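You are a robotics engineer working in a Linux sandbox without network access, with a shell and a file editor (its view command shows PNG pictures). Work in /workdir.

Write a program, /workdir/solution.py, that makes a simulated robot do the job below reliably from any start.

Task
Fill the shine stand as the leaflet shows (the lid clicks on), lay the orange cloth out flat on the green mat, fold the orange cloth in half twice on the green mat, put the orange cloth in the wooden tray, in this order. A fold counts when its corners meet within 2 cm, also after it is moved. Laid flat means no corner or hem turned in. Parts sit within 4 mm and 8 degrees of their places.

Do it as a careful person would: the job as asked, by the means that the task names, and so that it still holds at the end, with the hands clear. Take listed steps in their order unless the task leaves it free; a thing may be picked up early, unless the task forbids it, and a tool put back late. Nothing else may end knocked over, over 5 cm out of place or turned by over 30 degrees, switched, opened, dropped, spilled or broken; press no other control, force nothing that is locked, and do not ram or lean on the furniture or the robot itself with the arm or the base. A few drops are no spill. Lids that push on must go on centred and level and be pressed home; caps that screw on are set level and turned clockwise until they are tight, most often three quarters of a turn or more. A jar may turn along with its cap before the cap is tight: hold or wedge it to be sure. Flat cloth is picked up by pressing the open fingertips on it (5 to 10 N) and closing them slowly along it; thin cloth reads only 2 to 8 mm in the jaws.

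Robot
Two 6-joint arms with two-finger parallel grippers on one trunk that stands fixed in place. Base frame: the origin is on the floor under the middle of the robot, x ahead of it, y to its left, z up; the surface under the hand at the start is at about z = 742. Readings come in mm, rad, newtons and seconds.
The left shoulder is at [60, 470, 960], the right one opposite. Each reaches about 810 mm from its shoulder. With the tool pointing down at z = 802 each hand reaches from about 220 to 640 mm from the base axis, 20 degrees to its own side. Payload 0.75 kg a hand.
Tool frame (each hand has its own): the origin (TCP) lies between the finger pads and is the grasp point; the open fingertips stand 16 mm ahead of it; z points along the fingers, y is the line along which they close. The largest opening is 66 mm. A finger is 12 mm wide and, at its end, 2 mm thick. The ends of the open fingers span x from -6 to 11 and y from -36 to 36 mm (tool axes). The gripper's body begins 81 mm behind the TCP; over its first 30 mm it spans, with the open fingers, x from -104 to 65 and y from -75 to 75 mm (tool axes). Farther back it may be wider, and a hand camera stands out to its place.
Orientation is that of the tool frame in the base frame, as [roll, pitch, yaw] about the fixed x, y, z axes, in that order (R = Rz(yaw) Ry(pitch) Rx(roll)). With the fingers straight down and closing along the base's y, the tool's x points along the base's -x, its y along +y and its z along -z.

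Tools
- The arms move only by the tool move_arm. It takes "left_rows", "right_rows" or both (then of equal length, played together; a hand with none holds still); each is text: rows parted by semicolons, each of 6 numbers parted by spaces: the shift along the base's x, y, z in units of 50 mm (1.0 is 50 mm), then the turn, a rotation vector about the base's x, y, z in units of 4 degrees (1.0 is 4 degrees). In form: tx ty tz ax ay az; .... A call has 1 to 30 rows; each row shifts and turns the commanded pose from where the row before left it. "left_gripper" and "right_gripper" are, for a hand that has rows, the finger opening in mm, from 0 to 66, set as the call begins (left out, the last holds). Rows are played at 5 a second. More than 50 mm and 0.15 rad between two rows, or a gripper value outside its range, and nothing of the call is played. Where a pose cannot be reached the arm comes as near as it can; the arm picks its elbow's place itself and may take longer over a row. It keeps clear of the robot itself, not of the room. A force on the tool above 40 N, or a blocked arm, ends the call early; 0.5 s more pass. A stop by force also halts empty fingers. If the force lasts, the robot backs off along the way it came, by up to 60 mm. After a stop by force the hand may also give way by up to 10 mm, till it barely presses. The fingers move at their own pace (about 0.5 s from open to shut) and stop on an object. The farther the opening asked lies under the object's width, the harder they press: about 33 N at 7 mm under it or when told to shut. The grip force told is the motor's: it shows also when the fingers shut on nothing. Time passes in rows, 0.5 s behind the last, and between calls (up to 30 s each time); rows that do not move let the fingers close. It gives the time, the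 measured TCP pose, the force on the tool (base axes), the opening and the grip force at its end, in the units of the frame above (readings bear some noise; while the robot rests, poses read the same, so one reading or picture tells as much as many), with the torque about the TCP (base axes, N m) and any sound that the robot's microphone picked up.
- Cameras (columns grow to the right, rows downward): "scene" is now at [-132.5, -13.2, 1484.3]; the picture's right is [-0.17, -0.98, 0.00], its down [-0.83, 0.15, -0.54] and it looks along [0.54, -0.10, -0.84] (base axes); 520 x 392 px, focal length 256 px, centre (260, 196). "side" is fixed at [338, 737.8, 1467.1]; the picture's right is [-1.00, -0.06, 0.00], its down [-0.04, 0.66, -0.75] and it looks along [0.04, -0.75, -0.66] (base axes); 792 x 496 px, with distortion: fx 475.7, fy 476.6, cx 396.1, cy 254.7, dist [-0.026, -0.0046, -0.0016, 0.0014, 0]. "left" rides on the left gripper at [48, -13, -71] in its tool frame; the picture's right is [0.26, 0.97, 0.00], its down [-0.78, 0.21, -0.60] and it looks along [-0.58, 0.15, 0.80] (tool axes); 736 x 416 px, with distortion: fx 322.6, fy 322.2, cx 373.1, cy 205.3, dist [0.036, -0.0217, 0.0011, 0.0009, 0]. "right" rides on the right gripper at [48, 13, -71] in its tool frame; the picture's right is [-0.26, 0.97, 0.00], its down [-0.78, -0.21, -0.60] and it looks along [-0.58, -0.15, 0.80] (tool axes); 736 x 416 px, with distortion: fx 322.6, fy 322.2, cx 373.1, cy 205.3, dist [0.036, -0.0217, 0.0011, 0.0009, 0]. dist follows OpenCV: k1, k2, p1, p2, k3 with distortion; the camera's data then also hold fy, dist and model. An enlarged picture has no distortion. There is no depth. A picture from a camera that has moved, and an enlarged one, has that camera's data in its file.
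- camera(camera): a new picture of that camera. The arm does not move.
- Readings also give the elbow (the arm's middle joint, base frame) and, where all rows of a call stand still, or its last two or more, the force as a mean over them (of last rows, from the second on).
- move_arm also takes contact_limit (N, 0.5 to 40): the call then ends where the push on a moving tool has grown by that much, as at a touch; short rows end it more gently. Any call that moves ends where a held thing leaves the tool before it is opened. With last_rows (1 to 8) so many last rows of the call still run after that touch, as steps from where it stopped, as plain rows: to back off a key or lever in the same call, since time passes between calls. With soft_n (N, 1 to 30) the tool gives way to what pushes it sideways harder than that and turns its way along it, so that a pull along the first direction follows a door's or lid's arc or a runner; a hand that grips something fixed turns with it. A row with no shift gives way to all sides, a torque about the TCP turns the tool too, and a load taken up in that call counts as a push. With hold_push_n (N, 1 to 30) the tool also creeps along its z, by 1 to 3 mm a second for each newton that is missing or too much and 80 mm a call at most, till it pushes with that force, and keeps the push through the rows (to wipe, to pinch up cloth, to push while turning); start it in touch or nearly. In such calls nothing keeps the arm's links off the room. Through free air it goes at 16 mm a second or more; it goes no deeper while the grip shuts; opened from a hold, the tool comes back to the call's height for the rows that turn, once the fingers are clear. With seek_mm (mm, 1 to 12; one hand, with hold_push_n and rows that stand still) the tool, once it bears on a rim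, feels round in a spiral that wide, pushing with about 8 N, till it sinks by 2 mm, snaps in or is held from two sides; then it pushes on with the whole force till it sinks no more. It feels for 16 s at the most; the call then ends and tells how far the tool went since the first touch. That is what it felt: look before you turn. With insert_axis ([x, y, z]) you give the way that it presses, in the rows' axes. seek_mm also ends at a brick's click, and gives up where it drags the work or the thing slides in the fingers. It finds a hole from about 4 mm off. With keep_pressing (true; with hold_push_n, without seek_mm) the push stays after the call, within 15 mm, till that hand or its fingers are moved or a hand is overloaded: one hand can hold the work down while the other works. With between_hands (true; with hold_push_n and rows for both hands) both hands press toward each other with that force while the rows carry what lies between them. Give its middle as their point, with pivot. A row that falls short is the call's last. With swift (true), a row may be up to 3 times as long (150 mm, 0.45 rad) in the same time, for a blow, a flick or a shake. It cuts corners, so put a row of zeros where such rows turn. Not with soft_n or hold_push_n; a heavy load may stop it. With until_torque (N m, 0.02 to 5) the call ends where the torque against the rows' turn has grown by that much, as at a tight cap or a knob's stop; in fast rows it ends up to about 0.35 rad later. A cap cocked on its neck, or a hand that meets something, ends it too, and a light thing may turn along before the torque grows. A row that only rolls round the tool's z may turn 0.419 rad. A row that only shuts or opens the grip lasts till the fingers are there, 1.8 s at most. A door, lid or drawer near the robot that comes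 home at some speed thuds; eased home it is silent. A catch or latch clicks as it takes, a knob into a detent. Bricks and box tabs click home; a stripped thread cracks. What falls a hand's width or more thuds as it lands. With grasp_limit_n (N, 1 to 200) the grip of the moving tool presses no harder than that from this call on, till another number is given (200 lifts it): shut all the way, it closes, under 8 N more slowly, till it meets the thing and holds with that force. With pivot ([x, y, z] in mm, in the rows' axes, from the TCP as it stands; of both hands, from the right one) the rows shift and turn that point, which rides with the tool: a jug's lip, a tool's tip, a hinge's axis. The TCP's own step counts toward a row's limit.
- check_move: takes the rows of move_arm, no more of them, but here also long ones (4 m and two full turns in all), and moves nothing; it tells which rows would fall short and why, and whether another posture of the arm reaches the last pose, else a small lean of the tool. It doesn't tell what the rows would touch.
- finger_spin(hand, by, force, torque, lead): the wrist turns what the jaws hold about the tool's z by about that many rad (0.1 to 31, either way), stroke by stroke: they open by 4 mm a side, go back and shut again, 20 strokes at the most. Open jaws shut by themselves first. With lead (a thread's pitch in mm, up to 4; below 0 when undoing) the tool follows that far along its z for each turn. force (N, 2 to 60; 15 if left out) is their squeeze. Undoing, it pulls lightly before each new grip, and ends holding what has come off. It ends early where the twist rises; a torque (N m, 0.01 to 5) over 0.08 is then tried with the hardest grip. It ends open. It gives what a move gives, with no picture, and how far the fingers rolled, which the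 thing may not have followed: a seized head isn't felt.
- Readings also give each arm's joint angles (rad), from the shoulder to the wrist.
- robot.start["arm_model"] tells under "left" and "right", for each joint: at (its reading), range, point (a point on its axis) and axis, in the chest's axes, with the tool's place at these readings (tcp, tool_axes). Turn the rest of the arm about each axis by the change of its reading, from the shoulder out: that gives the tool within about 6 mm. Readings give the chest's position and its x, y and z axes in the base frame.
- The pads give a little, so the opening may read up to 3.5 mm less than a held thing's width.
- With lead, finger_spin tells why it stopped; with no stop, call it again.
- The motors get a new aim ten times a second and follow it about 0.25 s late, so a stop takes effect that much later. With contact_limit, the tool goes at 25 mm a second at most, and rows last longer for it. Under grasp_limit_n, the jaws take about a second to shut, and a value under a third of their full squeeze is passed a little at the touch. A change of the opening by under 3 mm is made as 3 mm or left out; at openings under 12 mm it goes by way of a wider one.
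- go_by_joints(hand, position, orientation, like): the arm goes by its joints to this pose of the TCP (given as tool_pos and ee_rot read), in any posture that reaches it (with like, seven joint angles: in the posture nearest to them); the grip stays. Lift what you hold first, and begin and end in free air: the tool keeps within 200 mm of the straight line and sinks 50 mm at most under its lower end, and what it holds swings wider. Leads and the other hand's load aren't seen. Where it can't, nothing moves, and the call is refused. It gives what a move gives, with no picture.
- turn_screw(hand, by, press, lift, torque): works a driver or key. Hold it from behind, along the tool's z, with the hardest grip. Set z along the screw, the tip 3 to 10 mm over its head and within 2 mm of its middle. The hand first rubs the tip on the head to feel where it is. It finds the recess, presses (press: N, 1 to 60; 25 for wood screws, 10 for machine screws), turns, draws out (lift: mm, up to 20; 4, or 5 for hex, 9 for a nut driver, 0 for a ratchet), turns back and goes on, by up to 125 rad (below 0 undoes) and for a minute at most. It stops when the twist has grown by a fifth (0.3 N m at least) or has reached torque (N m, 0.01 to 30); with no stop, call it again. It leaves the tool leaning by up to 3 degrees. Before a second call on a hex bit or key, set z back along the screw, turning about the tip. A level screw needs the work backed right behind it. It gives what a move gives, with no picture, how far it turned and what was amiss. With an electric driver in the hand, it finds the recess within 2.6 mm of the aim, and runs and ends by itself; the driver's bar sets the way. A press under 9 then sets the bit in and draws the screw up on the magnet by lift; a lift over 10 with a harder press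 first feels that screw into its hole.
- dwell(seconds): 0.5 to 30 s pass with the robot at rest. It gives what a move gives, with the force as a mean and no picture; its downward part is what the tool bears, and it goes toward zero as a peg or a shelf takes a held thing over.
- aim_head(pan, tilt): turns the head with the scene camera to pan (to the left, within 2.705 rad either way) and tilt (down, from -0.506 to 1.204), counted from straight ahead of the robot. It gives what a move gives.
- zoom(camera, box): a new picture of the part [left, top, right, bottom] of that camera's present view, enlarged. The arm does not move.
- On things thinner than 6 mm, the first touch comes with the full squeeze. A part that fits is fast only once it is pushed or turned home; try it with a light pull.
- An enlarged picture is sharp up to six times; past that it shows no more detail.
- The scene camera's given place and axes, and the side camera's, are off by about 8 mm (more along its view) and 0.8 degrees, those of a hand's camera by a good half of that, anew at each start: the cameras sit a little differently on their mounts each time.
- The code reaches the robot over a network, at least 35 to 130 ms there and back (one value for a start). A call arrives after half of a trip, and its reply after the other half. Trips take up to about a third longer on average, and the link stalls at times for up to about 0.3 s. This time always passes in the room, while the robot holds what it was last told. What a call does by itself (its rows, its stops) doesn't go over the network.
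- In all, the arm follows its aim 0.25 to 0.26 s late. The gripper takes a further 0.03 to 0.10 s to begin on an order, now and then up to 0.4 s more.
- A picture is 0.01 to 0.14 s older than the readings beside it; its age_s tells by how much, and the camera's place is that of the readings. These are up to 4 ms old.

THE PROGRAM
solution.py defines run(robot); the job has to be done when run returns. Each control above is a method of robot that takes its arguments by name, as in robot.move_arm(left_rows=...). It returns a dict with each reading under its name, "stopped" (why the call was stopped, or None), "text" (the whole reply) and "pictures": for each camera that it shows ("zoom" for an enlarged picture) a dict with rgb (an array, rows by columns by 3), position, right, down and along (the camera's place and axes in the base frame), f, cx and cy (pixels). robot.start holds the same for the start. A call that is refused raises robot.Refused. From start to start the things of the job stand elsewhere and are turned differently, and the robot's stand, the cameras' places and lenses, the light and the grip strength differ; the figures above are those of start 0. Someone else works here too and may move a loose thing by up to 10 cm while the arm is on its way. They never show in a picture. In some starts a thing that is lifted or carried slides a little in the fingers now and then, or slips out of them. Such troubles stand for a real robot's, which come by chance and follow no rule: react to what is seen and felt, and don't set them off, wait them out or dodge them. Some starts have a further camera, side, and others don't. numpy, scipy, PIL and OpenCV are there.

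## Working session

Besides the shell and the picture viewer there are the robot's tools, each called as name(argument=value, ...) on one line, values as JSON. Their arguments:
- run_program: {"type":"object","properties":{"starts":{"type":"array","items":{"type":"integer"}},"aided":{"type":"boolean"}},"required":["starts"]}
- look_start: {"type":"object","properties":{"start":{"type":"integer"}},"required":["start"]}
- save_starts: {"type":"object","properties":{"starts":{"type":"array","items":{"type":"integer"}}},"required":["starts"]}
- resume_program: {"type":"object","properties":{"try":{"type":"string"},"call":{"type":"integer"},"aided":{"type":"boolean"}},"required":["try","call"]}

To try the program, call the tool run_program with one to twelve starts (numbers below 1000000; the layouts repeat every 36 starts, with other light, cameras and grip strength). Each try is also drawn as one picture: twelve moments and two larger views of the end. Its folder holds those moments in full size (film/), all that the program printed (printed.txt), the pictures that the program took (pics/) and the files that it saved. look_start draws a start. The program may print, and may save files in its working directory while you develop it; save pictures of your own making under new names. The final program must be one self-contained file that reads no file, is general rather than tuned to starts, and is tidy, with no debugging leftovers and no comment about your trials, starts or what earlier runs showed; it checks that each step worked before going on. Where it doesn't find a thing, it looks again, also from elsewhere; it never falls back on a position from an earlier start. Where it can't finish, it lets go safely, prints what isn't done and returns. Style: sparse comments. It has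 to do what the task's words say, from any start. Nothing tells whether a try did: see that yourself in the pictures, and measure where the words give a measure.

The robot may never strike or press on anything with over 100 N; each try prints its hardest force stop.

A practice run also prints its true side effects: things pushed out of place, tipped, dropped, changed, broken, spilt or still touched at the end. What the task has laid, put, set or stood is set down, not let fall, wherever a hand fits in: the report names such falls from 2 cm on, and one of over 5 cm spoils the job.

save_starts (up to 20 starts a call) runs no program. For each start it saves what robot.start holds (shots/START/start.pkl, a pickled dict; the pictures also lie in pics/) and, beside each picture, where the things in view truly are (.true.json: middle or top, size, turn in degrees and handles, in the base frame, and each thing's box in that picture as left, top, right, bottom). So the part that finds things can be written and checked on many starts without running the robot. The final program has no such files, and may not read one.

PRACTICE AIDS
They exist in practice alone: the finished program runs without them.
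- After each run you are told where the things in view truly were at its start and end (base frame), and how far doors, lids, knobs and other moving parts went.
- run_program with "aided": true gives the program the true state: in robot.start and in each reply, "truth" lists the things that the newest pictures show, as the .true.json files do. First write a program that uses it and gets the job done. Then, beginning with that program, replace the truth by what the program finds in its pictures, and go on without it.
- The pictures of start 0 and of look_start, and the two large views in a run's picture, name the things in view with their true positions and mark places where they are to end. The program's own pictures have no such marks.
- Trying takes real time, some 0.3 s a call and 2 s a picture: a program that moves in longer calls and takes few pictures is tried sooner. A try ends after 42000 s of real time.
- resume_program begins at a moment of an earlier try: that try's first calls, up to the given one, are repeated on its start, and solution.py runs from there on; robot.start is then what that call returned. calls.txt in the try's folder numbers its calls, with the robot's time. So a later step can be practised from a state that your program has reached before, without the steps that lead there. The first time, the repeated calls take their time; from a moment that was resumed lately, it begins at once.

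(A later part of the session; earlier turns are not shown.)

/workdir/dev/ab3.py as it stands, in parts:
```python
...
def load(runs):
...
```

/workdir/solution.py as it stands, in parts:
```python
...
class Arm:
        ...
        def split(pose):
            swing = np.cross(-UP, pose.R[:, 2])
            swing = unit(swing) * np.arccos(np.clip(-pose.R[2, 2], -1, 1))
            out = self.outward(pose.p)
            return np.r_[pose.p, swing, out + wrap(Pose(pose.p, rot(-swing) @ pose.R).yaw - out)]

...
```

run_program(starts=[28,29,30,31,32,33,34,35])

```text
start 28: the program ran to its end; ended at 465 s after 307 calls; force stops 0; side effects: none; picture: runs/098_start28/film.png
truly, at the start (base frame, mm): small wax tin middle [283.0, 187.0, 754.0], turned 21.0 degrees; white lotion bottle middle [306.0, 346.0, 775.0], turned 44.0 degrees; red shine brush middle [392.0, 197.0, 755.0], turned -83.0 degrees; dauber middle [405.0, 330.0, 797.0], turned -90.0 degrees; blue tin lid middle [300.0, 276.0, 745.0], turned -86.0 degrees; orange cloth middle [530.0, -152.0, 753.0], its own corners [[618.0, -53.0, 744.0], [681.0, -198.0, 743.0], [481.0, -293.0, 743.0], [353.0, -61.0, 743.0]], 52% lying open; green mat top [495.0, -100.0, 742.0], turned -90.0 degrees; wooden tray top [465.0, -450.0, 745.0], turned -90.0 degrees; steel shank middle [355.0, 450.0, 762.0], turned 0.0 degrees; cork filler middle [460.0, 450.0, 762.0], turned 0.0 degrees
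truly, at the end (base frame, mm): small wax tin middle [495.0, 276.0, 762.0], turned 38.0 degrees; white lotion bottle middle [495.0, 181.0, 783.0], turned 46.0 degrees; red shine brush middle [557.0, 250.0, 763.0], turned -90.0 degrees; dauber middle [555.0, 160.0, 801.0], turned -90.0 degrees; blue tin lid middle [495.0, 276.0, 774.0], turned -160.0 degrees; orange cloth middle [464.0, -442.0, 750.0], its own corners [[557.0, -375.0, 751.0], [551.0, -378.0, 746.0], [553.0, -377.0, 747.0], [546.0, -382.0, 750.0]], 25% lying open; green mat top [495.0, -100.0, 742.0], turned -90.0 degrees; wooden tray top [465.0, -450.0, 745.0], turned -90.0 degrees; steel shank middle [355.0, 450.0, 762.0], turned 0.0 degrees; pale heel lift middle [355.0, 541.0, 763.0], turned -90.0 degrees; cork filler middle [460.0, 450.0, 762.0], turned 0.0 degrees; dark heel lift middle [355.0, 636.0, 763.0], turned -90.0 degrees; dark heel lift middle [460.0, 541.0, 763.0], turned -90.0 degrees; wooden tray middle [465.0, -450.0, 753.0], turned -90.0 degrees; pale heel lift middle [460.0, 636.0, 763.0], turned -90.0 degrees; steel toe plate middle [566.0, 538.0, 761.0], turned -90.0 degrees
The job is done.

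start 29: the program ran to its end; ended at 469 s after 307 calls; force stops 0; side effects: none; picture: runs/098_start29/film.png
truly, at the start (base frame, mm): small wax tin middle [329.0, 15.0, 756.0], turned -61.0 degrees; white lotion bottle middle [286.0, 327.0, 775.0], turned -36.0 degrees; red shine brush middle [354.0, 156.0, 755.0], turned -96.0 degrees; dauber middle [355.0, 280.0, 797.0], turned -90.0 degrees; blue tin lid middle [241.0, 224.0, 745.0], turned -93.0 degrees; orange cloth middle [492.0, -172.0, 752.0], its own corners [[568.0, -63.0, 743.0], [647.0, -200.0, 743.0], [461.0, -316.0, 743.0], [307.0, -102.0, 743.0]], 52% lying open; green mat top [445.0, -150.0, 742.0], turned -90.0 degrees; wooden tray top [415.0, -500.0, 745.0], turned -90.0 degrees; steel shank middle [305.0, 400.0, 762.0], turned 0.0 degrees; cork filler middle [410.0, 400.0, 762.0], turned 0.0 degrees; pale heel lift middle [305.0, 491.0, 763.0], turned -90.0 degrees
truly, at the end (base frame, mm): small wax tin middle [445.0, 226.0, 762.0], turned -30.0 degrees; white lotion bottle middle [445.0, 131.0, 783.0], turned -51.0 degrees; red shine brush middle [506.0, 200.0, 763.0], turned -90.0 degrees; dauber middle [506.0, 108.0, 801.0], turned -105.0 degrees; blue tin lid middle [445.0, 226.0, 774.0], turned -123.0 degrees; orange cloth middle [413.0, -495.0, 750.0], its own corners [[501.0, -427.0, 755.0], [502.0, -427.0, 746.0], [505.0, -427.0, 747.0], [491.0, -429.0, 751.0]], 26% lying open; green mat top [445.0, -150.0, 742.0], turned -90.0 degrees; wooden tray top [415.0, -500.0, 745.0], turned -90.0 degrees; pale heel lift middle [305.0, 491.0, 763.0], turned -90.0 degrees; steel shank middle [305.0, 400.0, 762.0], turned 0.0 degrees; dark heel lift middle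 [305.0, 586.0, 763.0], turned -90.0 degrees; dark heel lift middle [410.0, 491.0, 763.0], turned -90.0 degrees; cork filler middle [410.0, 400.0, 762.0], turned 0.0 degrees; wooden tray middle [415.0, -500.0, 753.0], turned -90.0 degrees; pale heel lift middle [410.0, 586.0, 763.0], turned -90.0 degrees; steel toe plate middle [516.0, 488.0, 761.0], turned -90.0 degrees
The job is done.

start 30: the program ran to its end; ended at 456 s after 294 calls; force stops 0; side effects: none; picture: runs/098_start30/film.png
truly, at the start (base frame, mm): small wax tin middle [253.0, 162.0, 754.0], turned -27.0 degrees; white lotion bottle middle [424.0, 355.0, 775.0], turned 69.0 degrees; red shine brush middle [330.0, 236.0, 755.0], turned -81.0 degrees; dauber middle [355.0, 330.0, 797.0], turned -90.0 degrees; blue tin lid middle [237.0, 317.0, 745.0], turned 12.0 degrees; orange cloth middle [464.0, -90.0, 753.0], its own corners [[583.0, -28.0, 744.0], [589.0, -185.0, 743.0], [360.0, -202.0, 743.0], [339.0, 63.0, 743.0]], 53% lying open; green mat top [445.0, -100.0, 742.0], turned -90.0 degrees; wooden tray top [415.0, -450.0, 745.0], turned -90.0 degrees; steel shank middle [305.0, 450.0, 762.0], turned 0.0 degrees; cork filler middle [410.0, 450.0, 762.0], turned 0.0 degrees; pale heel lift middle [305.0, 541.0, 763.0], turned -90.0 degrees; dark heel lift middle [410.0, 541.0, 763.0], turned -90.0 degrees
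truly, at the end (base frame, mm): small wax tin middle [445.0, 276.0, 762.0], turned -40.0 degrees; white lotion bottle middle [445.0, 181.0, 783.0], turned 54.0 degrees; red shine brush middle [505.0, 251.0, 763.0], turned -90.0 degrees; dauber middle [505.0, 159.0, 801.0], turned -105.0 degrees; blue tin lid middle [445.0, 276.0, 774.0], turned -48.0 degrees; orange cloth middle [413.0, -443.0, 750.0], its own corners [[505.0, -373.0, 752.0], [496.0, -374.0, 746.0], [501.0, -374.0, 747.0], [491.0, -379.0, 750.0]], 25% lying open; green mat top [445.0, -100.0, 742.0], turned -90.0 degrees; wooden tray top [415.0, -450.0, 745.0], turned -90.0 degrees; steel shank middle [305.0, 450.0, 762.0], turned 0.0 degrees; pale heel lift middle [305.0, 541.0, 763.0], turned -90.0 degrees; cork filler middle [410.0, 450.0, 762.0], turned 0.0 degrees; dark heel lift middle [410.0, 541.0, 763.0], turned -90.0 degrees; wooden tray middle [415.0, -450.0, 753.0], turned -90.0 degrees; dark heel lift middle [305.0, 636.0, 763.0], turned -90.0 degrees; pale heel lift middle [410.0, 636.0, 763.0], turned -90.0 degrees; steel toe plate middle [516.0, 538.0, 761.0], turned -90.0 degrees
The job is done.

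start 31: the program ran to its end; ended at 454 s after 296 calls; force stops 0; side effects: none; picture: runs/098_start31/film.png
truly, at the start (base frame, mm): small wax tin middle [326.0, 119.0, 754.0], turned -82.0 degrees; white lotion bottle middle [517.0, 304.0, 775.0], turned -162.0 degrees; red shine brush middle [414.0, 168.0, 755.0], turned -89.0 degrees; dauber middle [405.0, 280.0, 797.0], turned -90.0 degrees; blue tin lid middle [334.0, 221.0, 745.0], turned 97.0 degrees; orange cloth middle [544.0, -204.0, 753.0], its own corners [[621.0, -93.0, 743.0], [698.0, -232.0, 743.0], [509.0, -349.0, 743.0], [361.0, -131.0, 743.0]], 53% lying open; green mat top [495.0, -150.0, 742.0], turned -90.0 degrees; wooden tray top [465.0, -500.0, 745.0], turned -90.0 degrees; steel shank middle [355.0, 400.0, 762.0], turned 0.0 degrees; cork filler middle [460.0, 400.0, 762.0], turned 0.0 degrees
truly, at the end (base frame, mm): small wax tin middle [495.0, 226.0, 762.0], turned -95.0 degrees; white lotion bottle middle [495.0, 131.0, 783.0], turned -175.0 degrees; red shine brush middle [555.0, 201.0, 763.0], turned -91.0 degrees; dauber middle [556.0, 109.0, 801.0], turned -89.0 degrees; blue tin lid middle [495.0, 226.0, 774.0], turned 67.0 degrees; orange cloth middle [461.0, -492.0, 750.0], its own corners [[553.0, -422.0, 751.0], [547.0, -423.0, 746.0], [549.0, -427.0, 747.0], [546.0, -426.0, 750.0]], 25% lying open; green mat top [495.0, -150.0, 742.0], turned -90.0 degrees; wooden tray top [465.0, -500.0, 745.0], turned -90.0 degrees; pale heel lift middle [355.0, 491.0, 763.0], turned -90.0 degrees; steel shank middle [355.0, 400.0, 762.0], turned 0.0 degrees; dark heel lift middle [355.0, 586.0, 763.0], turned -90.0 degrees; dark heel lift middle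 [460.0, 491.0, 763.0], turned -90.0 degrees; cork filler middle [460.0, 400.0, 762.0], turned 0.0 degrees; wooden tray middle [465.0, -500.0, 753.0], turned -90.0 degrees; pale heel lift middle [460.0, 586.0, 763.0], turned -90.0 degrees; steel toe plate middle [566.0, 488.0, 761.0], turned -90.0 degrees
The job is done.

start 32: the program ran to its end; ended at 157 s after 109 calls; force stops 0; side effects: none; picture: runs/098_start32/film.png
truly, at the start (base frame, mm): small wax tin middle [475.0, 125.0, 754.0], turned 47.0 degrees; white lotion bottle middle [363.0, 171.0, 775.0], turned 76.0 degrees; red shine brush middle [460.0, 213.0, 755.0], turned 163.0 degrees; dauber middle [505.0, 280.0, 797.0], turned -90.0 degrees; blue tin lid middle [611.0, 325.0, 745.0], turned -119.0 degrees; orange cloth middle [557.0, -133.0, 753.0], its own corners [[646.0, -33.0, 744.0], [709.0, -178.0, 743.0], [503.0, -273.0, 743.0], [382.0, -41.0, 743.0]], 52% lying open; green mat top [595.0, -150.0, 742.0], turned -90.0 degrees; wooden tray top [565.0, -500.0, 745.0], turned -90.0 degrees; steel shank middle [455.0, 400.0, 762.0], turned 0.0 degrees; cork filler middle [560.0, 400.0, 762.0], turned 0.0 degrees; pale heel lift middle [455.0, 491.0, 763.0], turned -90.0 degrees; dark heel lift middle [560.0, 491.0, 763.0], turned -90.0 degrees
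truly, at the end (base frame, mm): small wax tin middle [595.0, 226.0, 762.0], turned 98.0 degrees; white lotion bottle middle [363.0, 171.0, 775.0], turned 76.0 degrees; red shine brush middle [460.0, 213.0, 755.0], turned 163.0 degrees; dauber middle [505.0, 280.0, 797.0], turned -90.0 degrees; blue tin lid middle [595.0, 226.0, 774.0], turned -90.0 degrees; orange cloth middle [557.0, -133.0, 753.0], its own corners [[646.0, -33.0, 744.0], [709.0, -178.0, 743.0], [503.0, -273.0, 743.0], [382.0, -41.0, 743.0]], 52% lying open; green mat top [595.0, -150.0, 742.0], turned -90.0 degrees; wooden tray top [565.0, -500.0, 745.0], turned -90.0 degrees; pale heel lift middle [455.0, 491.0, 763.0], turned -90.0 degrees; steel shank middle [455.0, 400.0, 762.0], turned 0.0 degrees; dark heel lift middle [455.0, 586.0, 763.0], turned -90.0 degrees; dark heel lift middle [560.0, 491.0, 763.0], turned -90.0 degrees; cork filler middle [560.0, 400.0, 762.0], turned 0.0 degrees; pale heel lift middle [560.0, 586.0, 763.0], turned -90.0 degrees; wooden tray middle [565.0, -500.0, 753.0], turned -90.0 degrees
Stopped: the brush is out of reach. Not done: fill the shine stand; lay the cloth flat and fold it twice; put the cloth in the tray.

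start 33: the program ran to its end; ended at 472 s after 304 calls; force stops 0; side effects: none; picture: runs/098_start33/film.png
truly, at the start (base frame, mm): small wax tin middle [288.0, 155.0, 754.0], turned -126.0 degrees; white lotion bottle middle [297.0, 330.0, 775.0], turned 93.0 degrees; red shine brush middle [396.0, 104.0, 756.0], turned -120.0 degrees; dauber middle [405.0, 280.0, 797.0], turned -90.0 degrees; blue tin lid middle [289.0, 248.0, 745.0], turned 141.0 degrees; orange cloth middle [500.0, -105.0, 752.0], its own corners [[599.0, -18.0, 744.0], [643.0, -170.0, 743.0], [437.0, -238.0, 743.0], [337.0, 7.0, 743.0]], 52% lying open; green mat top [495.0, -150.0, 742.0], turned -90.0 degrees; wooden tray top [465.0, -500.0, 745.0], turned -90.0 degrees; steel shank middle [355.0, 400.0, 762.0], turned 0.0 degrees
truly, at the end (base frame, mm): small wax tin middle [497.0, 224.0, 762.0], turned -111.0 degrees; white lotion bottle middle [495.0, 131.0, 783.0], turned 78.0 degrees; red shine brush middle [556.0, 200.0, 763.0], turned -91.0 degrees; dauber middle [556.0, 108.0, 801.0], turned -92.0 degrees; blue tin lid middle [497.0, 224.0, 774.0], turned 157.0 degrees; orange cloth middle [462.0, -494.0, 750.0], its own corners [[554.0, -423.0, 752.0], [543.0, -425.0, 746.0], [550.0, -426.0, 746.0], [540.0, -426.0, 750.0]], 26% lying open; green mat top [495.0, -150.0, 742.0], turned -90.0 degrees; wooden tray top [465.0, -500.0, 745.0], turned -90.0 degrees; pale heel lift middle [355.0, 491.0, 763.0], turned -90.0 degrees; steel shank middle [355.0, 400.0, 762.0], turned 0.0 degrees; dark heel lift middle [355.0, 586.0, 763.0], turned -90.0 degrees; dark heel lift middle [460.0, 491.0, 763.0], turned -90.0 degrees; cork filler middle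 [460.0, 400.0, 762.0], turned 0.0 degrees; pale heel lift middle [460.0, 586.0, 763.0], turned -90.0 degrees; wooden tray middle [465.0, -500.0, 753.0], turned -90.0 degrees; steel toe plate middle [566.0, 488.0, 761.0], turned -90.0 degrees
The job is done.

start 34: the program ran to its end; ended at 475 s after 302 calls; force stops 0; side effects: none; picture: runs/098_start34/film.png
truly, at the start (base frame, mm): small wax tin middle [304.0, 125.0, 754.0], turned -18.0 degrees; white lotion bottle middle [326.0, 237.0, 775.0], turned 108.0 degrees; red shine brush middle [390.0, 90.0, 756.0], turned -84.0 degrees; dauber middle [405.0, 280.0, 797.0], turned -90.0 degrees; blue tin lid middle [396.0, 204.0, 745.0], turned 76.0 degrees; orange cloth middle [535.0, -139.0, 753.0], its own corners [[629.0, -45.0, 744.0], [683.0, -192.0, 743.0], [484.0, -274.0, 743.0], [360.0, -42.0, 743.0]], 50% lying open; green mat top [495.0, -150.0, 742.0], turned -90.0 degrees; wooden tray top [465.0, -500.0, 745.0], turned -90.0 degrees
truly, at the end (base frame, mm): small wax tin middle [495.0, 226.0, 762.0], turned 12.0 degrees; white lotion bottle middle [495.0, 131.0, 783.0], turned 92.0 degrees; red shine brush middle [555.0, 201.0, 763.0], turned -90.0 degrees; dauber middle [556.0, 109.0, 801.0], turned -91.0 degrees; blue tin lid middle [495.0, 226.0, 774.0], turned 76.0 degrees; orange cloth middle [462.0, -495.0, 750.0], its own corners [[554.0, -427.0, 753.0], [549.0, -428.0, 746.0], [552.0, -428.0, 747.0], [540.0, -432.0, 751.0]], 26% lying open; green mat top [495.0, -150.0, 742.0], turned -90.0 degrees; wooden tray top [465.0, -500.0, 745.0], turned -90.0 degrees; pale heel lift middle [355.0, 491.0, 763.0], turned -90.0 degrees; steel shank middle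 [355.0, 400.0, 762.0], turned 0.0 degrees; dark heel lift middle [355.0, 586.0, 763.0], turned -90.0 degrees; dark heel lift middle [460.0, 491.0, 763.0], turned -90.0 degrees; cork filler middle [460.0, 400.0, 762.0], turned 0.0 degrees; wooden tray middle [465.0, -500.0, 753.0], turned -90.0 degrees; pale heel lift middle [460.0, 586.0, 763.0], turned -90.0 degrees; steel toe plate middle [566.0, 488.0, 761.0], turned -90.0 degrees
The job is done.

start 35: the program ran to its end; ended at 474 s after 309 calls; force stops 0; side effects: none; picture: runs/098_start35/film.png
truly, at the start (base frame, mm): small wax tin middle [312.0, 240.0, 754.0], turned 143.0 degrees; white lotion bottle middle [506.0, 361.0, 775.0], turned -153.0 degrees; red shine brush middle [405.0, 204.0, 755.0], turned -109.0 degrees; dauber middle [405.0, 330.0, 797.0], turned -90.0 degrees; blue tin lid middle [297.0, 331.0, 745.0], turned 24.0 degrees; orange cloth middle [479.0, -56.0, 753.0], its own corners [[543.0, 59.0, 744.0], [635.0, -69.0, 743.0], [458.0, -205.0, 743.0], [287.0, -5.0, 743.0]], 51% lying open; green mat top [495.0, -100.0, 742.0], turned -90.0 degrees; wooden tray top [465.0, -450.0, 745.0], turned -90.0 degrees; wooden tray middle [465.0, -450.0, 753.0], turned -90.0 degrees; steel shank middle [355.0, 450.0, 762.0], turned 0.0 degrees; cork filler middle [460.0, 450.0, 762.0], turned 0.0 degrees
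truly, at the end (base frame, mm): small wax tin middle [495.0, 276.0, 762.0], turned 143.0 degrees; white lotion bottle middle [495.0, 181.0, 783.0], turned -169.0 degrees; red shine brush middle [556.0, 251.0, 763.0], turned -90.0 degrees; dauber middle [556.0, 159.0, 801.0], turned -91.0 degrees; blue tin lid middle [495.0, 276.0, 774.0], turned 24.0 degrees; orange cloth middle [462.0, -443.0, 750.0], its own corners [[552.0, -371.0, 753.0], [549.0, -376.0, 746.0], [553.0, -378.0, 746.0], [539.0, -376.0, 751.0]], 25% lying open; green mat top [495.0, -100.0, 742.0], turned -90.0 degrees; wooden tray top [465.0, -450.0, 745.0], turned -90.0 degrees; steel shank middle [355.0, 450.0, 762.0], turned 0.0 degrees; pale heel lift middle [355.0, 541.0, 763.0], turned -90.0 degrees; dark heel lift middle [355.0, 636.0, 763.0], turned -90.0 degrees; cork filler middle [460.0, 450.0, 762.0], turned 0.0 degrees; dark heel lift middle [460.0, 541.0, 763.0], turned -90.0 degrees; wooden tray middle [465.0, -450.0, 753.0], turned -90.0 degrees; pale heel lift middle [460.0, 636.0, 763.0], turned -90.0 degrees; steel toe plate middle [566.0, 538.0, 761.0], turned -90.0 degrees
The job is done.
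```

View /workdir/runs/098_start32/film.png

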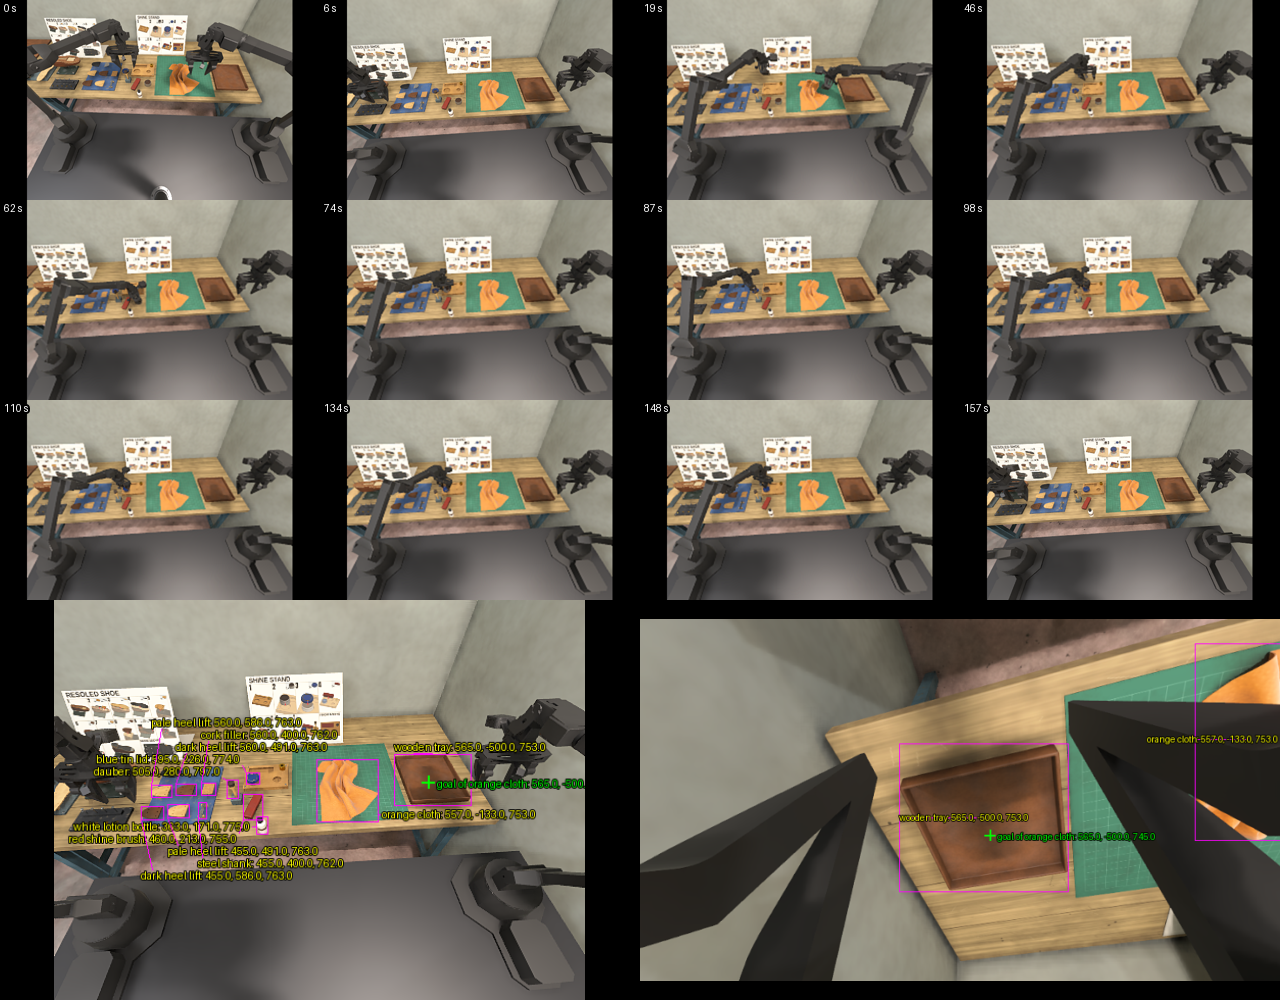

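```bash
cd /workdir && cp solution.py dev/solution_098.py && cp -r src dev/src_098 && ls src dev | tr '\n' ' '; echo; python3 - <<'E'
import glob, json, re, collections
D=collections.defaultdict(list)
for d in glob.glob('shots/*'):
    s=int(d.split('/')[-1])
    for f in glob.glob(d+'/pics/*.true.json'):
        t=json.load(open(f))
        t=t if isinstance(t,list) else t.get('things',t)
        m=[x for x in t if 'green mat' in json.dumps(x)]
        if m:
            D[s%36].append((s,tuple(int(v) for v in m[0]['top'][:2]))); break
for k in sorted(D): print(k,sorted(D[k]))
E
```

```text
dev: __pycache__ a1.py a2.py a3.py a4.py a5.py a6.py a7.py a8.py a9.py ab.py ab2.py ab3.py ab4.py ab5.py ab6.py ab7.py build.py carve.py chk.py cloth_064.py cloth_066.py cloth_069.py cloth_070.py cloth_071.py cloth_072.py cloth_073.py cloth_074.py cloth_076.py cloth_077.py cloth_078.py cloth_079.py cloth_085.py cloth_d2.py cloth_flip.py cloth_m2.py cloth_pre_tidy.py clothvis_076.py colors.py core_076.py data.py dauber_fit.py dry.py ed.py edge3d.py f1b.py f1c.py f1check.py fill019.py fill024.py flatfeat.py full.py full_cloth.py gain.py gain2.py grid.py judge097.py kin.py lib0.py light.py lint.py logs.sh loss.py mont.py offcal.py oldexp pair_old.py pat.py rake.py reach1.py rep.py res_stow.py show.sh solution_075.py solution_098.py src_098 stages.py sum.sh survey017.py t_br.py t_cal.py t_col.py t_dim.py t_dim2.py t_f.py t_f1.py t_k.py t_low.py t_pair.py t_s.py trace.py tray016.py vis.py  src: __pycache__ calib.py clear.py cloth.py clothvis.py core.py devlib.py fill.py main.py pair.py things.py 
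0 [(0, (495, -100)), (252, (495, -100)), (288, (495, -100)), (324, (495, -100)), (360, (495, -100)), (396, (495, -100)), (432, (495, -100))]
1 [(1, (445, -100)), (253, (445, -100)), (289, (445, -100)), (325, (445, -100)), (361, (445, -100)), (397, (445, -100)), (433, (445, -100))]
2 [(2, (495, -100)), (254, (495, -100)), (290, (495, -100)), (326, (495, -100)), (362, (495, -100)), (398, (495, -100)), (434, (495, -100))]
3 [(3, (495, -100)), (255, (495, -100)), (291, (495, -100)), (327, (495, -100)), (363, (495, -100)), (399, (495, -100)), (435, (495, -100))]
4 [(4, (495, -100)), (256, (495, -100)), (292, (495, -100)), (328, (495, -100)), (364, (495, -100)), (400, (495, -100)), (436, (495, -100))]
5 [(5, (545, -150)), (257, (545, -150)), (293, (545, -150)), (329, (545, -150)), (365, (545, -150)), (401, (545, -150)), (437, (545, -150))]
6 [(6, (495, -100)), (258, (495, -100)), (294, (495, -100)), (330, (495, -100)), (366, (495, -100)), (402, (495, -100)), (438, (495, -100))]
7 [(7, (445, -150)), (259, (445, -150)), (295, (445, -150)), (331, (445, -150)), (367, (445, -150)), (403, (445, -150)), (439, (445, -150))]
8 [(8, (495, -200)), (260, (495, -200)), (296, (495, -200)), (332, (495, -200)), (368, (495, -200)), (404, (495, -200)), (440, (495, -200))]
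9 [(9, (495, -100)), (225, (495, -100)), (261, (495, -100)), (297, (495, -100)), (333, (495, -100)), (369, (495, -100)), (405, (495, -100))]
10 [(10, (495, -100)), (262, (495, -100)), (298, (495, -100)), (334, (495, -100)), (370, (495, -100)), (406, (495, -100))]
11 [(11, (495, -100)), (263, (495, -100)), (299, (495, -100)), (335, (495, -100)), (371, (495, -100)), (407, (495, -100))]
12 [(12, (545, -200)), (264, (545, -200)), (300, (545, -200)), (336, (545, -200)), (372, (545, -200)), (408, (545, -200))]
13 [(13, (545, -150)), (265, (545, -150)), (301, (545, -150)), (337, (545, -150)), (373, (545, -150)), (409, (545, -150))]
14 [(14, (445, -100)), (266, (445, -100)), (302, (445, -100)), (338, (445, -100)), (374, (445, -100)), (410, (445, -100))]
15 [(15, (495, -150)), (267, (495, -150)), (303, (495, -150)), (339, (495, -150)), (375, (495, -150)), (411, (495, -150))]
16 [(16, (545, -150)), (268, (545, -150)), (304, (545, -150)), (340, (545, -150)), (376, (545, -150)), (412, (545, -150))]
17 [(17, (495, -100)), (269, (495, -100)), (305, (495, -100)), (341, (495, -100)), (377, (495, -100)), (413, (495, -100))]
```

```bash
cd /workdir && cat src/core.py
```

```text
import copy
from contextlib import suppress

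import cv2
import numpy as np
from scipy import ndimage
from scipy.optimize import least_squares
from scipy.spatial.transform import Rotation

# ---------------------------------------------------------------- geometry (mm, rad)

UP = np.array([0.0, 0.0, 1.0])
TOOL_DOWN = np.diag([-1.0, 1.0, -1.0])
POSE_SCALE = np.array([1, 1, 1, 0.003, 0.003, 0.003])
MAT_Z = 742.0
TABLE_Z = MAT_Z - 2


def rot(vector):
    return cv2.Rodrigues(np.asarray(vector, float))[0]


def rotvec(matrix):
    return Rotation.from_matrix(matrix).as_rotvec()


def rot_y(angle):
    c, s = np.cos(angle), np.sin(angle)
    return np.array([[c, 0, s], [0, 1, 0], [-s, 0, c]])


def rot_z(angle):
    c, s = np.cos(angle), np.sin(angle)
    return np.array([[c, -s, 0], [s, c, 0], [0, 0, 1]])


def norm(vector):
    return np.linalg.norm(vector, axis=-1)


def unit(vector):
    vector = np.asarray(vector, float)
    return vector / (norm(vector)[..., None] + 1e-12)


def wrap(angle, period=2 * np.pi):
    return (angle + period / 2) % period - period / 2


def heading(vector):
    return np.arctan2(vector[1], vector[0])


def towards(angle):
    return np.array([np.cos(angle), np.sin(angle), 0.0])


def at_height(point, z):
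    return np.array([point[0], point[1], z], float)


def meet_level(origin, rays, z):
    return origin + rays * ((z - origin[2]) / np.minimum(rays[..., 2], -0.02))[..., None]


def segment(a, b, count):
    """Points along a line, and its direction at each."""
    a, b = np.array(a, float), np.array(b, float)
    steps = (np.arange(count)[:, None] + 0.5) / count
    return a + steps * (b - a), np.tile(unit(b - a), (count, 1))


def join(curves):
    return [np.concatenate(column) for column in zip(*curves)]


def rectangle(centre, half_x, half_y, count, trim=0.0):
    signs = np.array([[1, 1, 0], [-1, 1, 0], [-1, -1, 0], [1, -1, 0]])
    corners = centre + signs * [half_x, half_y, 0]
    return join(segment(a + trim * unit(b - a), b - trim * unit(b - a), count)
                for a, b in zip(corners, np.roll(corners, -1, 0)))


def circle(centre, radius, count):
    a = np.arange(count) * 2 * np.pi / count
    return (centre + radius * np.c_[np.cos(a), np.sin(a), 0 * a],
            np.c_[-np.sin(a), np.cos(a), 0 * a])


def box_distance(points, half, radius):
    """Signed distance in the plane from a rectangle that is grown by radius."""
    out = np.abs(points[..., :2]) - half
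    return norm(np.maximum(out, 0)) + np.minimum(out.max(-1), 0) - radius


class Pose:
    def __init__(self, position, axes=None):
        self.p = np.array(position, float)
        self.R = np.eye(3) if axes is None else axes

    def __matmul__(self, other):
        return Pose(self.apply(other.p), self.R @ other.R)

    def apply(self, points):
        return np.asarray(points, float) @ self.R.T + self.p

    def local(self, points):
        return (np.asarray(points, float) - self.p) @ self.R

    def inverse(self):
        return Pose(-self.p @ self.R, self.R.T)

    def shifted(self, shift):
        return Pose(self.p + shift, self.R)

    def moved(self, twist):
        return Pose(self.p + twist[:3], rot(twist[3:6]) @ self.R)

    def twist_to(self, other):
        return np.r_[other.p - self.p, rotvec(other.R @ self.R.T)]

    @property
    def yaw(self):
        return heading(self.R[:, 1]) - np.pi / 2


class Trouble(Exception):
    """A step that could not be done."""


# ---------------------------------------------------------------- pictures

class View:
    """A picture with the camera that took it."""

    def __init__(self, picture):
        self.rgb = picture["rgb"]
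        u, _, v = np.linalg.svd(np.c_[picture["right"], picture["down"], picture["along"]])
        self.pose = Pose(picture["position"], u @ v)
        self.focal = np.array([picture["f"], picture.get("fy", picture["f"])])
        self.centre = np.array([picture["cx"], picture["cy"]]) - 0.5
        self.dist = np.array(picture.get("dist", np.zeros(5)), float)
        self.size = np.array(self.rgb.shape[1::-1])
        self.hidden = np.zeros(self.rgb.shape[:2], np.uint8)

    def placed(self, pose):
        view = copy.copy(self)
        view.pose = pose
        return view

    def moved(self, twist):
        return self.placed(self.pose.moved(twist))

    def project(self, points):
        local = self.pose.local(points)
        depth = np.maximum(local[..., 2], 1e-3)
        x, y = local[..., 0] / depth, local[..., 1] / depth
        if self.dist.any():
            k1, k2, p1, p2, k3 = self.dist
            r = np.minimum(x * x + y * y, 2.2)
            gain = 1 + r * (k1 + r * (k2 + r * k3))
            a, b = np.clip(x, -2, 2), np.clip(y, -2, 2)
            x = x * gain + 2 * p1 * a * b + p2 * (r + 2 * a * a)
            y = y * gain + p1 * (r + 2 * b * b) + 2 * p2 * a * b
        return np.stack([x, y], -1) * self.focal + self.centre

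    def rays(self, pixels):
        flat = (np.asarray(pixels, float) - self.centre) / self.focal
        if self.dist.any():
            flat = cv2.undistortPoints(flat.reshape(-1, 1, 2), np.eye(3), self.dist).reshape(flat.shape)
        return np.concatenate([flat, np.ones(flat.shape[:-1] + (1,))], -1) @ self.pose.R.T

    def on_level(self, pixels, z):
        return meet_level(self.pose.p, self.rays(pixels), z)

    def inside(self, pixels, margin=0):
        return ((pixels >= margin) & (pixels <= self.size - 1 - margin)).all(-1)

    def scale(self, points):
        """Pixels to the millimetre."""
        return self.focal[0] / np.maximum(self.pose.local(points)[..., 2], 1.0)

    def across(self, points, tangents):
        """Pixels of points on a curve, and the curve's normals in the picture."""
        pixels = self.project(points)
        along = unit(self.project(points + 0.2 * tangents) - pixels)
        return pixels, np.c_[-along[:, 1], along[:, 0]]


def sample(image, pixels):
    shape = pixels.shape[:-1]
    grid = np.clip(pixels, -9999, 9999).reshape(-1, shape[-1], 2).astype(np.float32)
    values = cv2.remap(image, grid[..., 0], grid[..., 1], cv2.INTER_LINEAR, borderMode=cv2.BORDER_REPLICATE)
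    return values.reshape(shape + image.shape[2:])


def blur(image, sigma):
    return cv2.GaussianBlur(image.astype(np.float32), (0, 0), sigma)


def disc(radius):
    return cv2.getStructuringElement(cv2.MORPH_ELLIPSE, (2 * int(radius) + 1,) * 2)


def profiles(image, pixels, normals, offsets, spread=(0,)):
    """The image across a curve at each of its pixels, averaged a little along it."""
    along = np.c_[normals[:, 1], -normals[:, 0]][:, None]
    lines = pixels[:, None] + offsets[:, None] * normals[:, None]
    return np.mean([sample(image, lines + step * along) for step in spread], 0)


def peaks(scores, offsets):
    """Offset and height of the highest peak in each row."""
    best = np.clip(scores.argmax(1), 1, len(offsets) - 2)
    a, b, c = (scores[np.arange(len(scores)), best + k] for k in (-1, 0, 1))
    part = np.clip(0.5 * (a - c) / np.minimum(a - 2 * b + c, -1e-9), -1, 1)
    return offsets[best] + part * (offsets[1] - offsets[0]), np.where((b >= a) & (b >= c), b, 0)


def greenness(rgb):
    smooth = blur(rgb, 0.7) + 6
    red, green, blue = np.moveaxis(smooth, -1, 0)
    return (green - red - 2 * np.maximum(blue - 1.15 * green, 0)) / (green + red)


def largest_blob(mask):
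    count, labels, stats, _ = cv2.connectedComponentsWithStats(mask.astype(np.uint8))
    if count < 2:
        return np.zeros(mask.shape, np.uint8)
    return (labels == 1 + stats[1:, cv2.CC_STAT_AREA].argmax()).astype(np.uint8)


def outline(mask):
    contours = cv2.findContours(mask.astype(np.uint8), cv2.RETR_EXTERNAL, cv2.CHAIN_APPROX_NONE)[0]
    return max(contours, key=cv2.contourArea)[:, 0].astype(float)


def solve(residuals, start, scale, **options):
    """Robust least squares with steps sized by scale."""
    scale = np.asarray(scale, float)

    def jacobian(x):
        here = residuals(x)
        return np.array([(residuals(x + step) - here) / step.sum() for step in np.diag(scale * 0.1)]).T

    options = {"loss": "soft_l1", "max_nfev": 25, "xtol": 1e-4, "ftol": 1e-5, **options}
    return least_squares(residuals, start, jacobian, x_scale=scale, **options)


# ---------------------------------------------------------------- arms

UPPER_ARM, ELBOW_OFFSET, FOREARM, HAND = 305.85, 0.196, 300.0, 200.0
STIFFNESS = np.array([300e3, 300e3, 220e3, 100e3, 100e3, 30e3])  # N mm / rad
FINGERTIP = np.array([3.0, 0.0, 16.0])
# Calibration: joint zeros, camera shift and turn on its mount, shift of the shoulder.
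CALIBRATION_SPREAD = np.array([0.025, 0.01, 0.01, 0.05, 0.04, 0.05, 4, 4, 4, 0.008, 0.008, 0.008, 14, 14, 2.5])


class Arm:
    def __init__(self, side, start):
        self.side = side
        model = start["arm_model"][side]
        self.shoulder = np.round(np.add(model["point"][1], start["chest position"]))
        self.sense = np.sign(model["axis"][0][2])
        self.limits = np.delete(model["range"], 2, 0)
        self.calibration = np.zeros(15)
        # How far each joint's command has to lead it while it turns backward, and forward.
        self.lead = np.array([[-3, -26, -23, -4, -5, -8], [3, -4, 0, 4, 5, 8]]) / 1000
        self.drift = np.zeros(6)
        self.push = np.zeros(3)
        self.read(start)
        self.mount_as_read = self.reading.inverse() @ View(start["pictures"][side]).pose
        self.command = self.reading
        self.aim = self.pose

    def read(self, reply):
        axes = Rotation.from_euler("xyz", reply[self.side + "_ee_rot"]).as_matrix()
        self.reading = Pose(reply[self.side + "_tool_pos"], axes)
        self.cocked = reply[self.side + "_joint angles"][5] < 0  # the wrist is bent back
        self.joints = self.inverse(self.reading)
        self.opening = reply[self.side + "_opening"]
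        self.force = np.array(reply.get(self.side + "_mean force", reply[self.side + "_force"]))

    def chain(self, q):
        """Tool pose, and a point and the direction of each joint's axis."""
        waist = rot_z(self.sense * q[0])
        elbow = self.shoulder + waist @ rot_y(q[1] + ELBOW_OFFSET) @ UP * UPPER_ARM
        forearm = waist @ rot_y(q[1] + q[2]) @ rot_z(self.sense * q[3])
        wrist = elbow + forearm[:, 2] * FOREARM
        axes = forearm @ rot_y(q[4]) @ rot_z(self.sense * q[5])
        points = [self.shoulder, self.shoulder, elbow, wrist, wrist, wrist]
        directions = [self.sense * UP, waist[:, 1], waist[:, 1], self.sense * forearm[:, 2],
                      forearm[:, 1], self.sense * axes[:, 2]]
        return Pose(wrist + axes[:, 2] * HAND, axes), np.array(points), np.array(directions)

    def forward(self, q):
        return self.chain(q)[0]

    def inverse(self, pose):
        wrist = pose.p - pose.R[:, 2] * HAND - self.shoulder
        span = min(norm(wrist), UPPER_ARM + FOREARM - 0.01)
        lift = np.arccos((span ** 2 + UPPER_ARM ** 2 - FOREARM ** 2) / (2 * span * UPPER_ARM))
        bend = np.arccos((span ** 2 - UPPER_ARM ** 2 - FOREARM ** 2) / (2 * UPPER_ARM * FOREARM))
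        q0 = heading(wrist)
        q1 = np.arctan2(norm(wrist[:2]), wrist[2]) - lift - ELBOW_OFFSET
        q2 = bend + ELBOW_OFFSET
        m = (rot_z(q0) @ rot_y(q1 + q2)).T @ pose.R
        q3, q4, q5 = heading(m[:, 2]), np.arccos(np.clip(m[2, 2], -1, 1)), np.arctan2(m[2, 1], -m[2, 0])
        if self.cocked:
            q3, q4, q5 = wrap(q3 + np.pi), -q4, wrap(q5 + np.pi)
        return np.array([self.sense * q0, q1, q2, self.sense * q3, q4, self.sense * q5])

    def true_pose(self, q, calibration):
        return self.forward(q + calibration[:6]).shifted(calibration[12:])

    def mount(self, calibration):
        return self.mount_as_read.moved(calibration[6:12])

    def camera(self, q, calibration):
        return self.true_pose(q, calibration) @ self.mount(calibration)

    @property
    def pose(self):
        return self.true_pose(self.joints, self.calibration)

    def joints_for(self, pose):
        return self.inverse(pose.shifted(-self.calibration[12:])) - self.calibration[:6]

    def reaches(self, pose, margin=12.0):
        wrist = pose.p - pose.R[:, 2] * HAND - self.calibration[12:]
        return norm(wrist - self.shoulder) < UPPER_ARM + FOREARM - margin

    def overreach(self, wrists, ways):
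        """By about how many mm the wrist's places, with the tool along ways, lie beyond easy reach."""
        wrists = wrists - self.shoulder - self.calibration[12:]
        span, out = norm(wrists), unit(wrists * [1, 1, 0])
        lift = np.arccos(np.minimum(span / (UPPER_ARM + FOREARM), 1))
        pitch = np.arccos(wrists[..., 2] / span)
        forearm = out * np.sin(pitch + lift)[..., None] + UP * np.cos(pitch + lift)[..., None]
        bend = np.arccos(np.clip((forearm * ways).sum(-1), -1, 1))
        return np.max([0 * span, span - UPPER_ARM - FOREARM + 17, 200 * (0.2 - bend),
                       150 * (pitch - lift - ELBOW_OFFSET - self.calibration[1] - self.limits[1, 1] + 0.04)], 0)

    def can_take(self, pose):
        q = self.joints_for(pose)
        return (self.reaches(pose) and q[4] > 0.25
                and (q > self.limits[:, 0] + 0.08).all() and (q < self.limits[:, 1] - 0.08).all())

    def outward(self, point):
        return heading(np.asarray(point) - self.shoulder)

    def tool(self, point, yaw, lean=0.0):
        """The tool at point, turned by yaw, its fingers leaning away from the shoulder."""
        out = self.outward(point)
        return Pose(point, rot_z(out) @ rot_y(-lean) @ rot_z(yaw - out) @ TOOL_DOWN)

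    @property
    def home(self):
        return self.tool(self.shoulder + [230, 0, 70], 0.0)

    def eased(self, pose, margin=14.0):
        """The pose, leaning further where the arm would not reach it."""
        lean = rot(0.03 * np.cross(towards(self.outward(pose.p)), UP))
        for _ in range(50):
            if not self.reaches(pose, margin):
                pose = Pose(pose.p, lean @ pose.R)
        return pose

    def unwound(self, pose):
        """The pose, rolled back where the last joint would come to its end."""
        roll = self.joints[5] + wrap(self.joints_for(pose)[5] - self.joints[5])
        excess = roll - np.clip(roll, *(self.limits[5] + [0.07, -0.07]))
        return Pose(pose.p, pose.R @ rot_z(-self.sense * excess))

    def easy_tool(self, point, yaw, lean=0.0):
        return self.eased(self.tool(point, yaw, lean), 25)

    def straightened(self, pose, bend):
        """The pose, swung about the fingertips till the wrist is bent by just that much."""
        tip = pose.apply(FINGERTIP)
        line, long = tip - self.shoulder - self.calibration[12:], FOREARM + HAND + FINGERTIP[2]
        steeper = np.arccos((norm(line) ** 2 + long ** 2 - UPPER_ARM ** 2) / (2 * norm(line) * long))
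        way = rot((steeper + bend * FOREARM / long) * unit(np.cross(UP, line))) @ unit(line)
        axes = rot(unit(np.cross(pose.R[:, 2], way)) * np.arccos(pose.R[:, 2] @ way)) @ pose.R
        return Pose(tip - axes @ FINGERTIP, axes)

    def give(self, pose):
        """How far each joint yields to a force at the tool."""
        _, points, directions = self.chain(self.joints_for(pose))
        return np.cross(directions, pose.p - points) / STIFFNESS[:, None]

    def straining(self, pose, force):
        """The pose to aim at so as to push with force while held at pose."""
        return self.true_pose(self.joints_for(pose) + self.give(pose) @ force, self.calibration)

    def row(self, pose, push):
        """The next row, allowing for the sag, friction and give of the joints."""
        q, levers = self.joints_for(pose), self.give(pose)
        change = q - self.joints_for(self.aim) + levers @ (push - self.push)
        self.drift = np.clip(self.drift + change / 0.0015, -1, 1)
        backward, forward = self.lead[0] - [0, 0.02 * (np.sin(q[1]) - 0.2), 0, 0, 0, 0], self.lead[1]
        lead = backward + (forward - backward) * (self.drift + 1) / 2
        twist = self.command.twist_to(self.forward(q + lead + levers @ push))
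        twist /= max(1, norm(twist[:3]) / 49.5, norm(twist[3:]) / 0.148)
        self.command, self.aim, self.push = self.command.moved(twist), pose, push
        return " ".join("%.5f" % v for v in np.r_[twist[:3] / 50, np.degrees(twist[3:]) / 4])

    def learn(self):
        """Adapts the leads to what a move in free air fell short by."""
        miss = np.clip(self.joints_for(self.aim) - self.joints, -0.008, 0.008)
        self.lead += 0.45 * miss * np.array([self.drift < -0.7, self.drift > 0.7])

    def restart(self, command):
        self.aim, self.command, self.push, self.drift = self.pose, command, np.zeros(3), np.zeros(6)

    def line(self, start, goal, count):
        """Poses along a straight line; the tool turns the way that the wrist allows."""
        def split(pose):
            swing = np.cross(-UP, pose.R[:, 2])
            swing = unit(swing) * np.arccos(np.clip(-pose.R[2, 2], -1, 1))
            out = self.outward(pose.p)
            return np.r_[pose.p, swing, out + wrap(Pose(pose.p, rot(-swing) @ pose.R).yaw - out)]

        a, b = split(start), split(goal)
        if abs(wrap(b[6] - a[6])) < 1:
            b[6] = a[6] + wrap(b[6] - a[6])
        count = max(count, int(np.ceil(norm((b - a)[3:]) / 0.125)))
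        return [Pose(v[:3], rot(v[3:6]) @ rot_z(v[6]) @ TOOL_DOWN) for v in np.linspace(a, b, count + 1)[1:]]


class Rig:
    """The robot, in a frame in which the mat lies level."""

    def __init__(self, robot):
        self.robot = robot
        self.left, self.right = self.arms = [Arm(side, robot.start) for side in ("left", "right")]
        self.head, self.obstacles = None, []
        self.reply = robot.start
        self.snaps = 0

    def take(self, reply):
        self.reply = reply
        self.snaps += any(line.startswith("heard") and ("snap" in line or "click" in line)
                          for line in reply["text"].splitlines())
        for arm in self.arms:
            arm.read(reply)
        return reply

    def play(self, paths, grip=None, push=None, free=True, **options):
        """Plays equally long lists of poses; each hand's push (N) goes over to push on the way."""
        count = len(next(iter(paths.values())))
        pushes = {arm: np.linspace(arm.push, np.zeros(3) if push is None else push, count + 1)[1:] for arm in paths}
        for first in range(0, count, 30):
            call = dict(options)
            for arm, poses in paths.items():
                rows = map(arm.row, poses[first:first + 30], pushes[arm][first:first + 30])
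                call[arm.side + "_rows"] = ";".join(rows)
                if grip is not None:
                    call[arm.side + "_gripper"] = float(grip[arm] if isinstance(grip, dict) else grip)
            reply = self.take(self.robot.move_arm(**call))
            if reply["stopped"] or "out of reach" in reply["text"]:
                for arm in paths:
                    self.jump(arm, arm.pose.shifted(2 * UP), arm.cocked)
                return False
        if free and push is None:
            for arm in paths:
                arm.learn()
        return True

    def move(self, routes, step=40.0, rows=1, rest=0, **options):
        """Moves each hand through its list of poses in straight lines, step mm a row."""
        paths = {arm: [arm.aim] for arm in routes}
        for goals in zip(*routes.values()):
            legs = [(arm, paths[arm][-1], goal) for arm, goal in zip(routes, goals)]
            count = max(len(arm.line(a, b, max(rows, int(np.ceil(norm(b.p - a.p) / step))))) for arm, a, b in legs)
            for arm, a, b in legs:
                paths[arm] += arm.line(a, b, count)
        return self.play({arm: path[1:] + path[-1:] * rest for arm, path in paths.items()}, **options)

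    def settle(self, goals, tolerance=1.0, tries=4):
        """Corrects the hands in free air until they are at their goals."""
        for _ in range(tries):
            off = [arm for arm, goal in goals.items()
                   if norm(arm.pose.twist_to(goal) * [1, 1, 0.5, 50, 50, 20]) > tolerance]
            if not off:
                break
            for arm in off:
                arm.aim, arm.drift = arm.pose, np.zeros(6)
            self.move({arm: [goals[arm]] for arm in off}, step=10, rest=1)

    def jump(self, arm, pose, cocked=False):
        """An absolute move, after which the commanded pose is known."""
        arm.cocked = cocked
        q = arm.joints_for(pose) + arm.lead.mean(0)
        command = arm.forward(q)
        try:
            done = not self.take(self.robot.go_by_joints(
                hand=arm.side, position=command.p.tolist(), like=np.insert(q, 2, 0).tolist(),
                orientation=Rotation.from_matrix(command.R).as_euler("xyz").tolist()))["stopped"]
        except self.robot.Refused:
            done = False
            arm.read(self.reply)
        arm.restart(command if done else arm.reading)
        return done

    def jump_near(self, arm, pose, cocked=False):
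        shifts = [0, 0, 0], [0, -30, 40], [30, -60, 80], [-40, 0, 100]
        return any(self.jump(arm, pose.shifted(shift), cocked) for shift in shifts)

    def park(self, *arms):
        for arm in arms or self.arms:
            if arm.cocked or abs(arm.joints[3] + arm.joints[5]) > 2.8:
                self.jump_near(arm, arm.home)
        self.move({arm: [arm.home] for arm in arms or self.arms})

    def head_view(self, point, radius):
        """An enlarged picture from the head that reaches radius mm to each side of point."""
        size = self.head.size
        half = np.minimum(radius * self.head.scale(point) * size / size[0], size / 2)
        centre = np.clip(self.head.project(point), half, size - half)
        box = [float(v) for v in np.r_[centre - half, centre + half]]
        return View(self.robot.zoom(camera="scene", box=box)["pictures"]["zoom"]).placed(self.head.pose)
```

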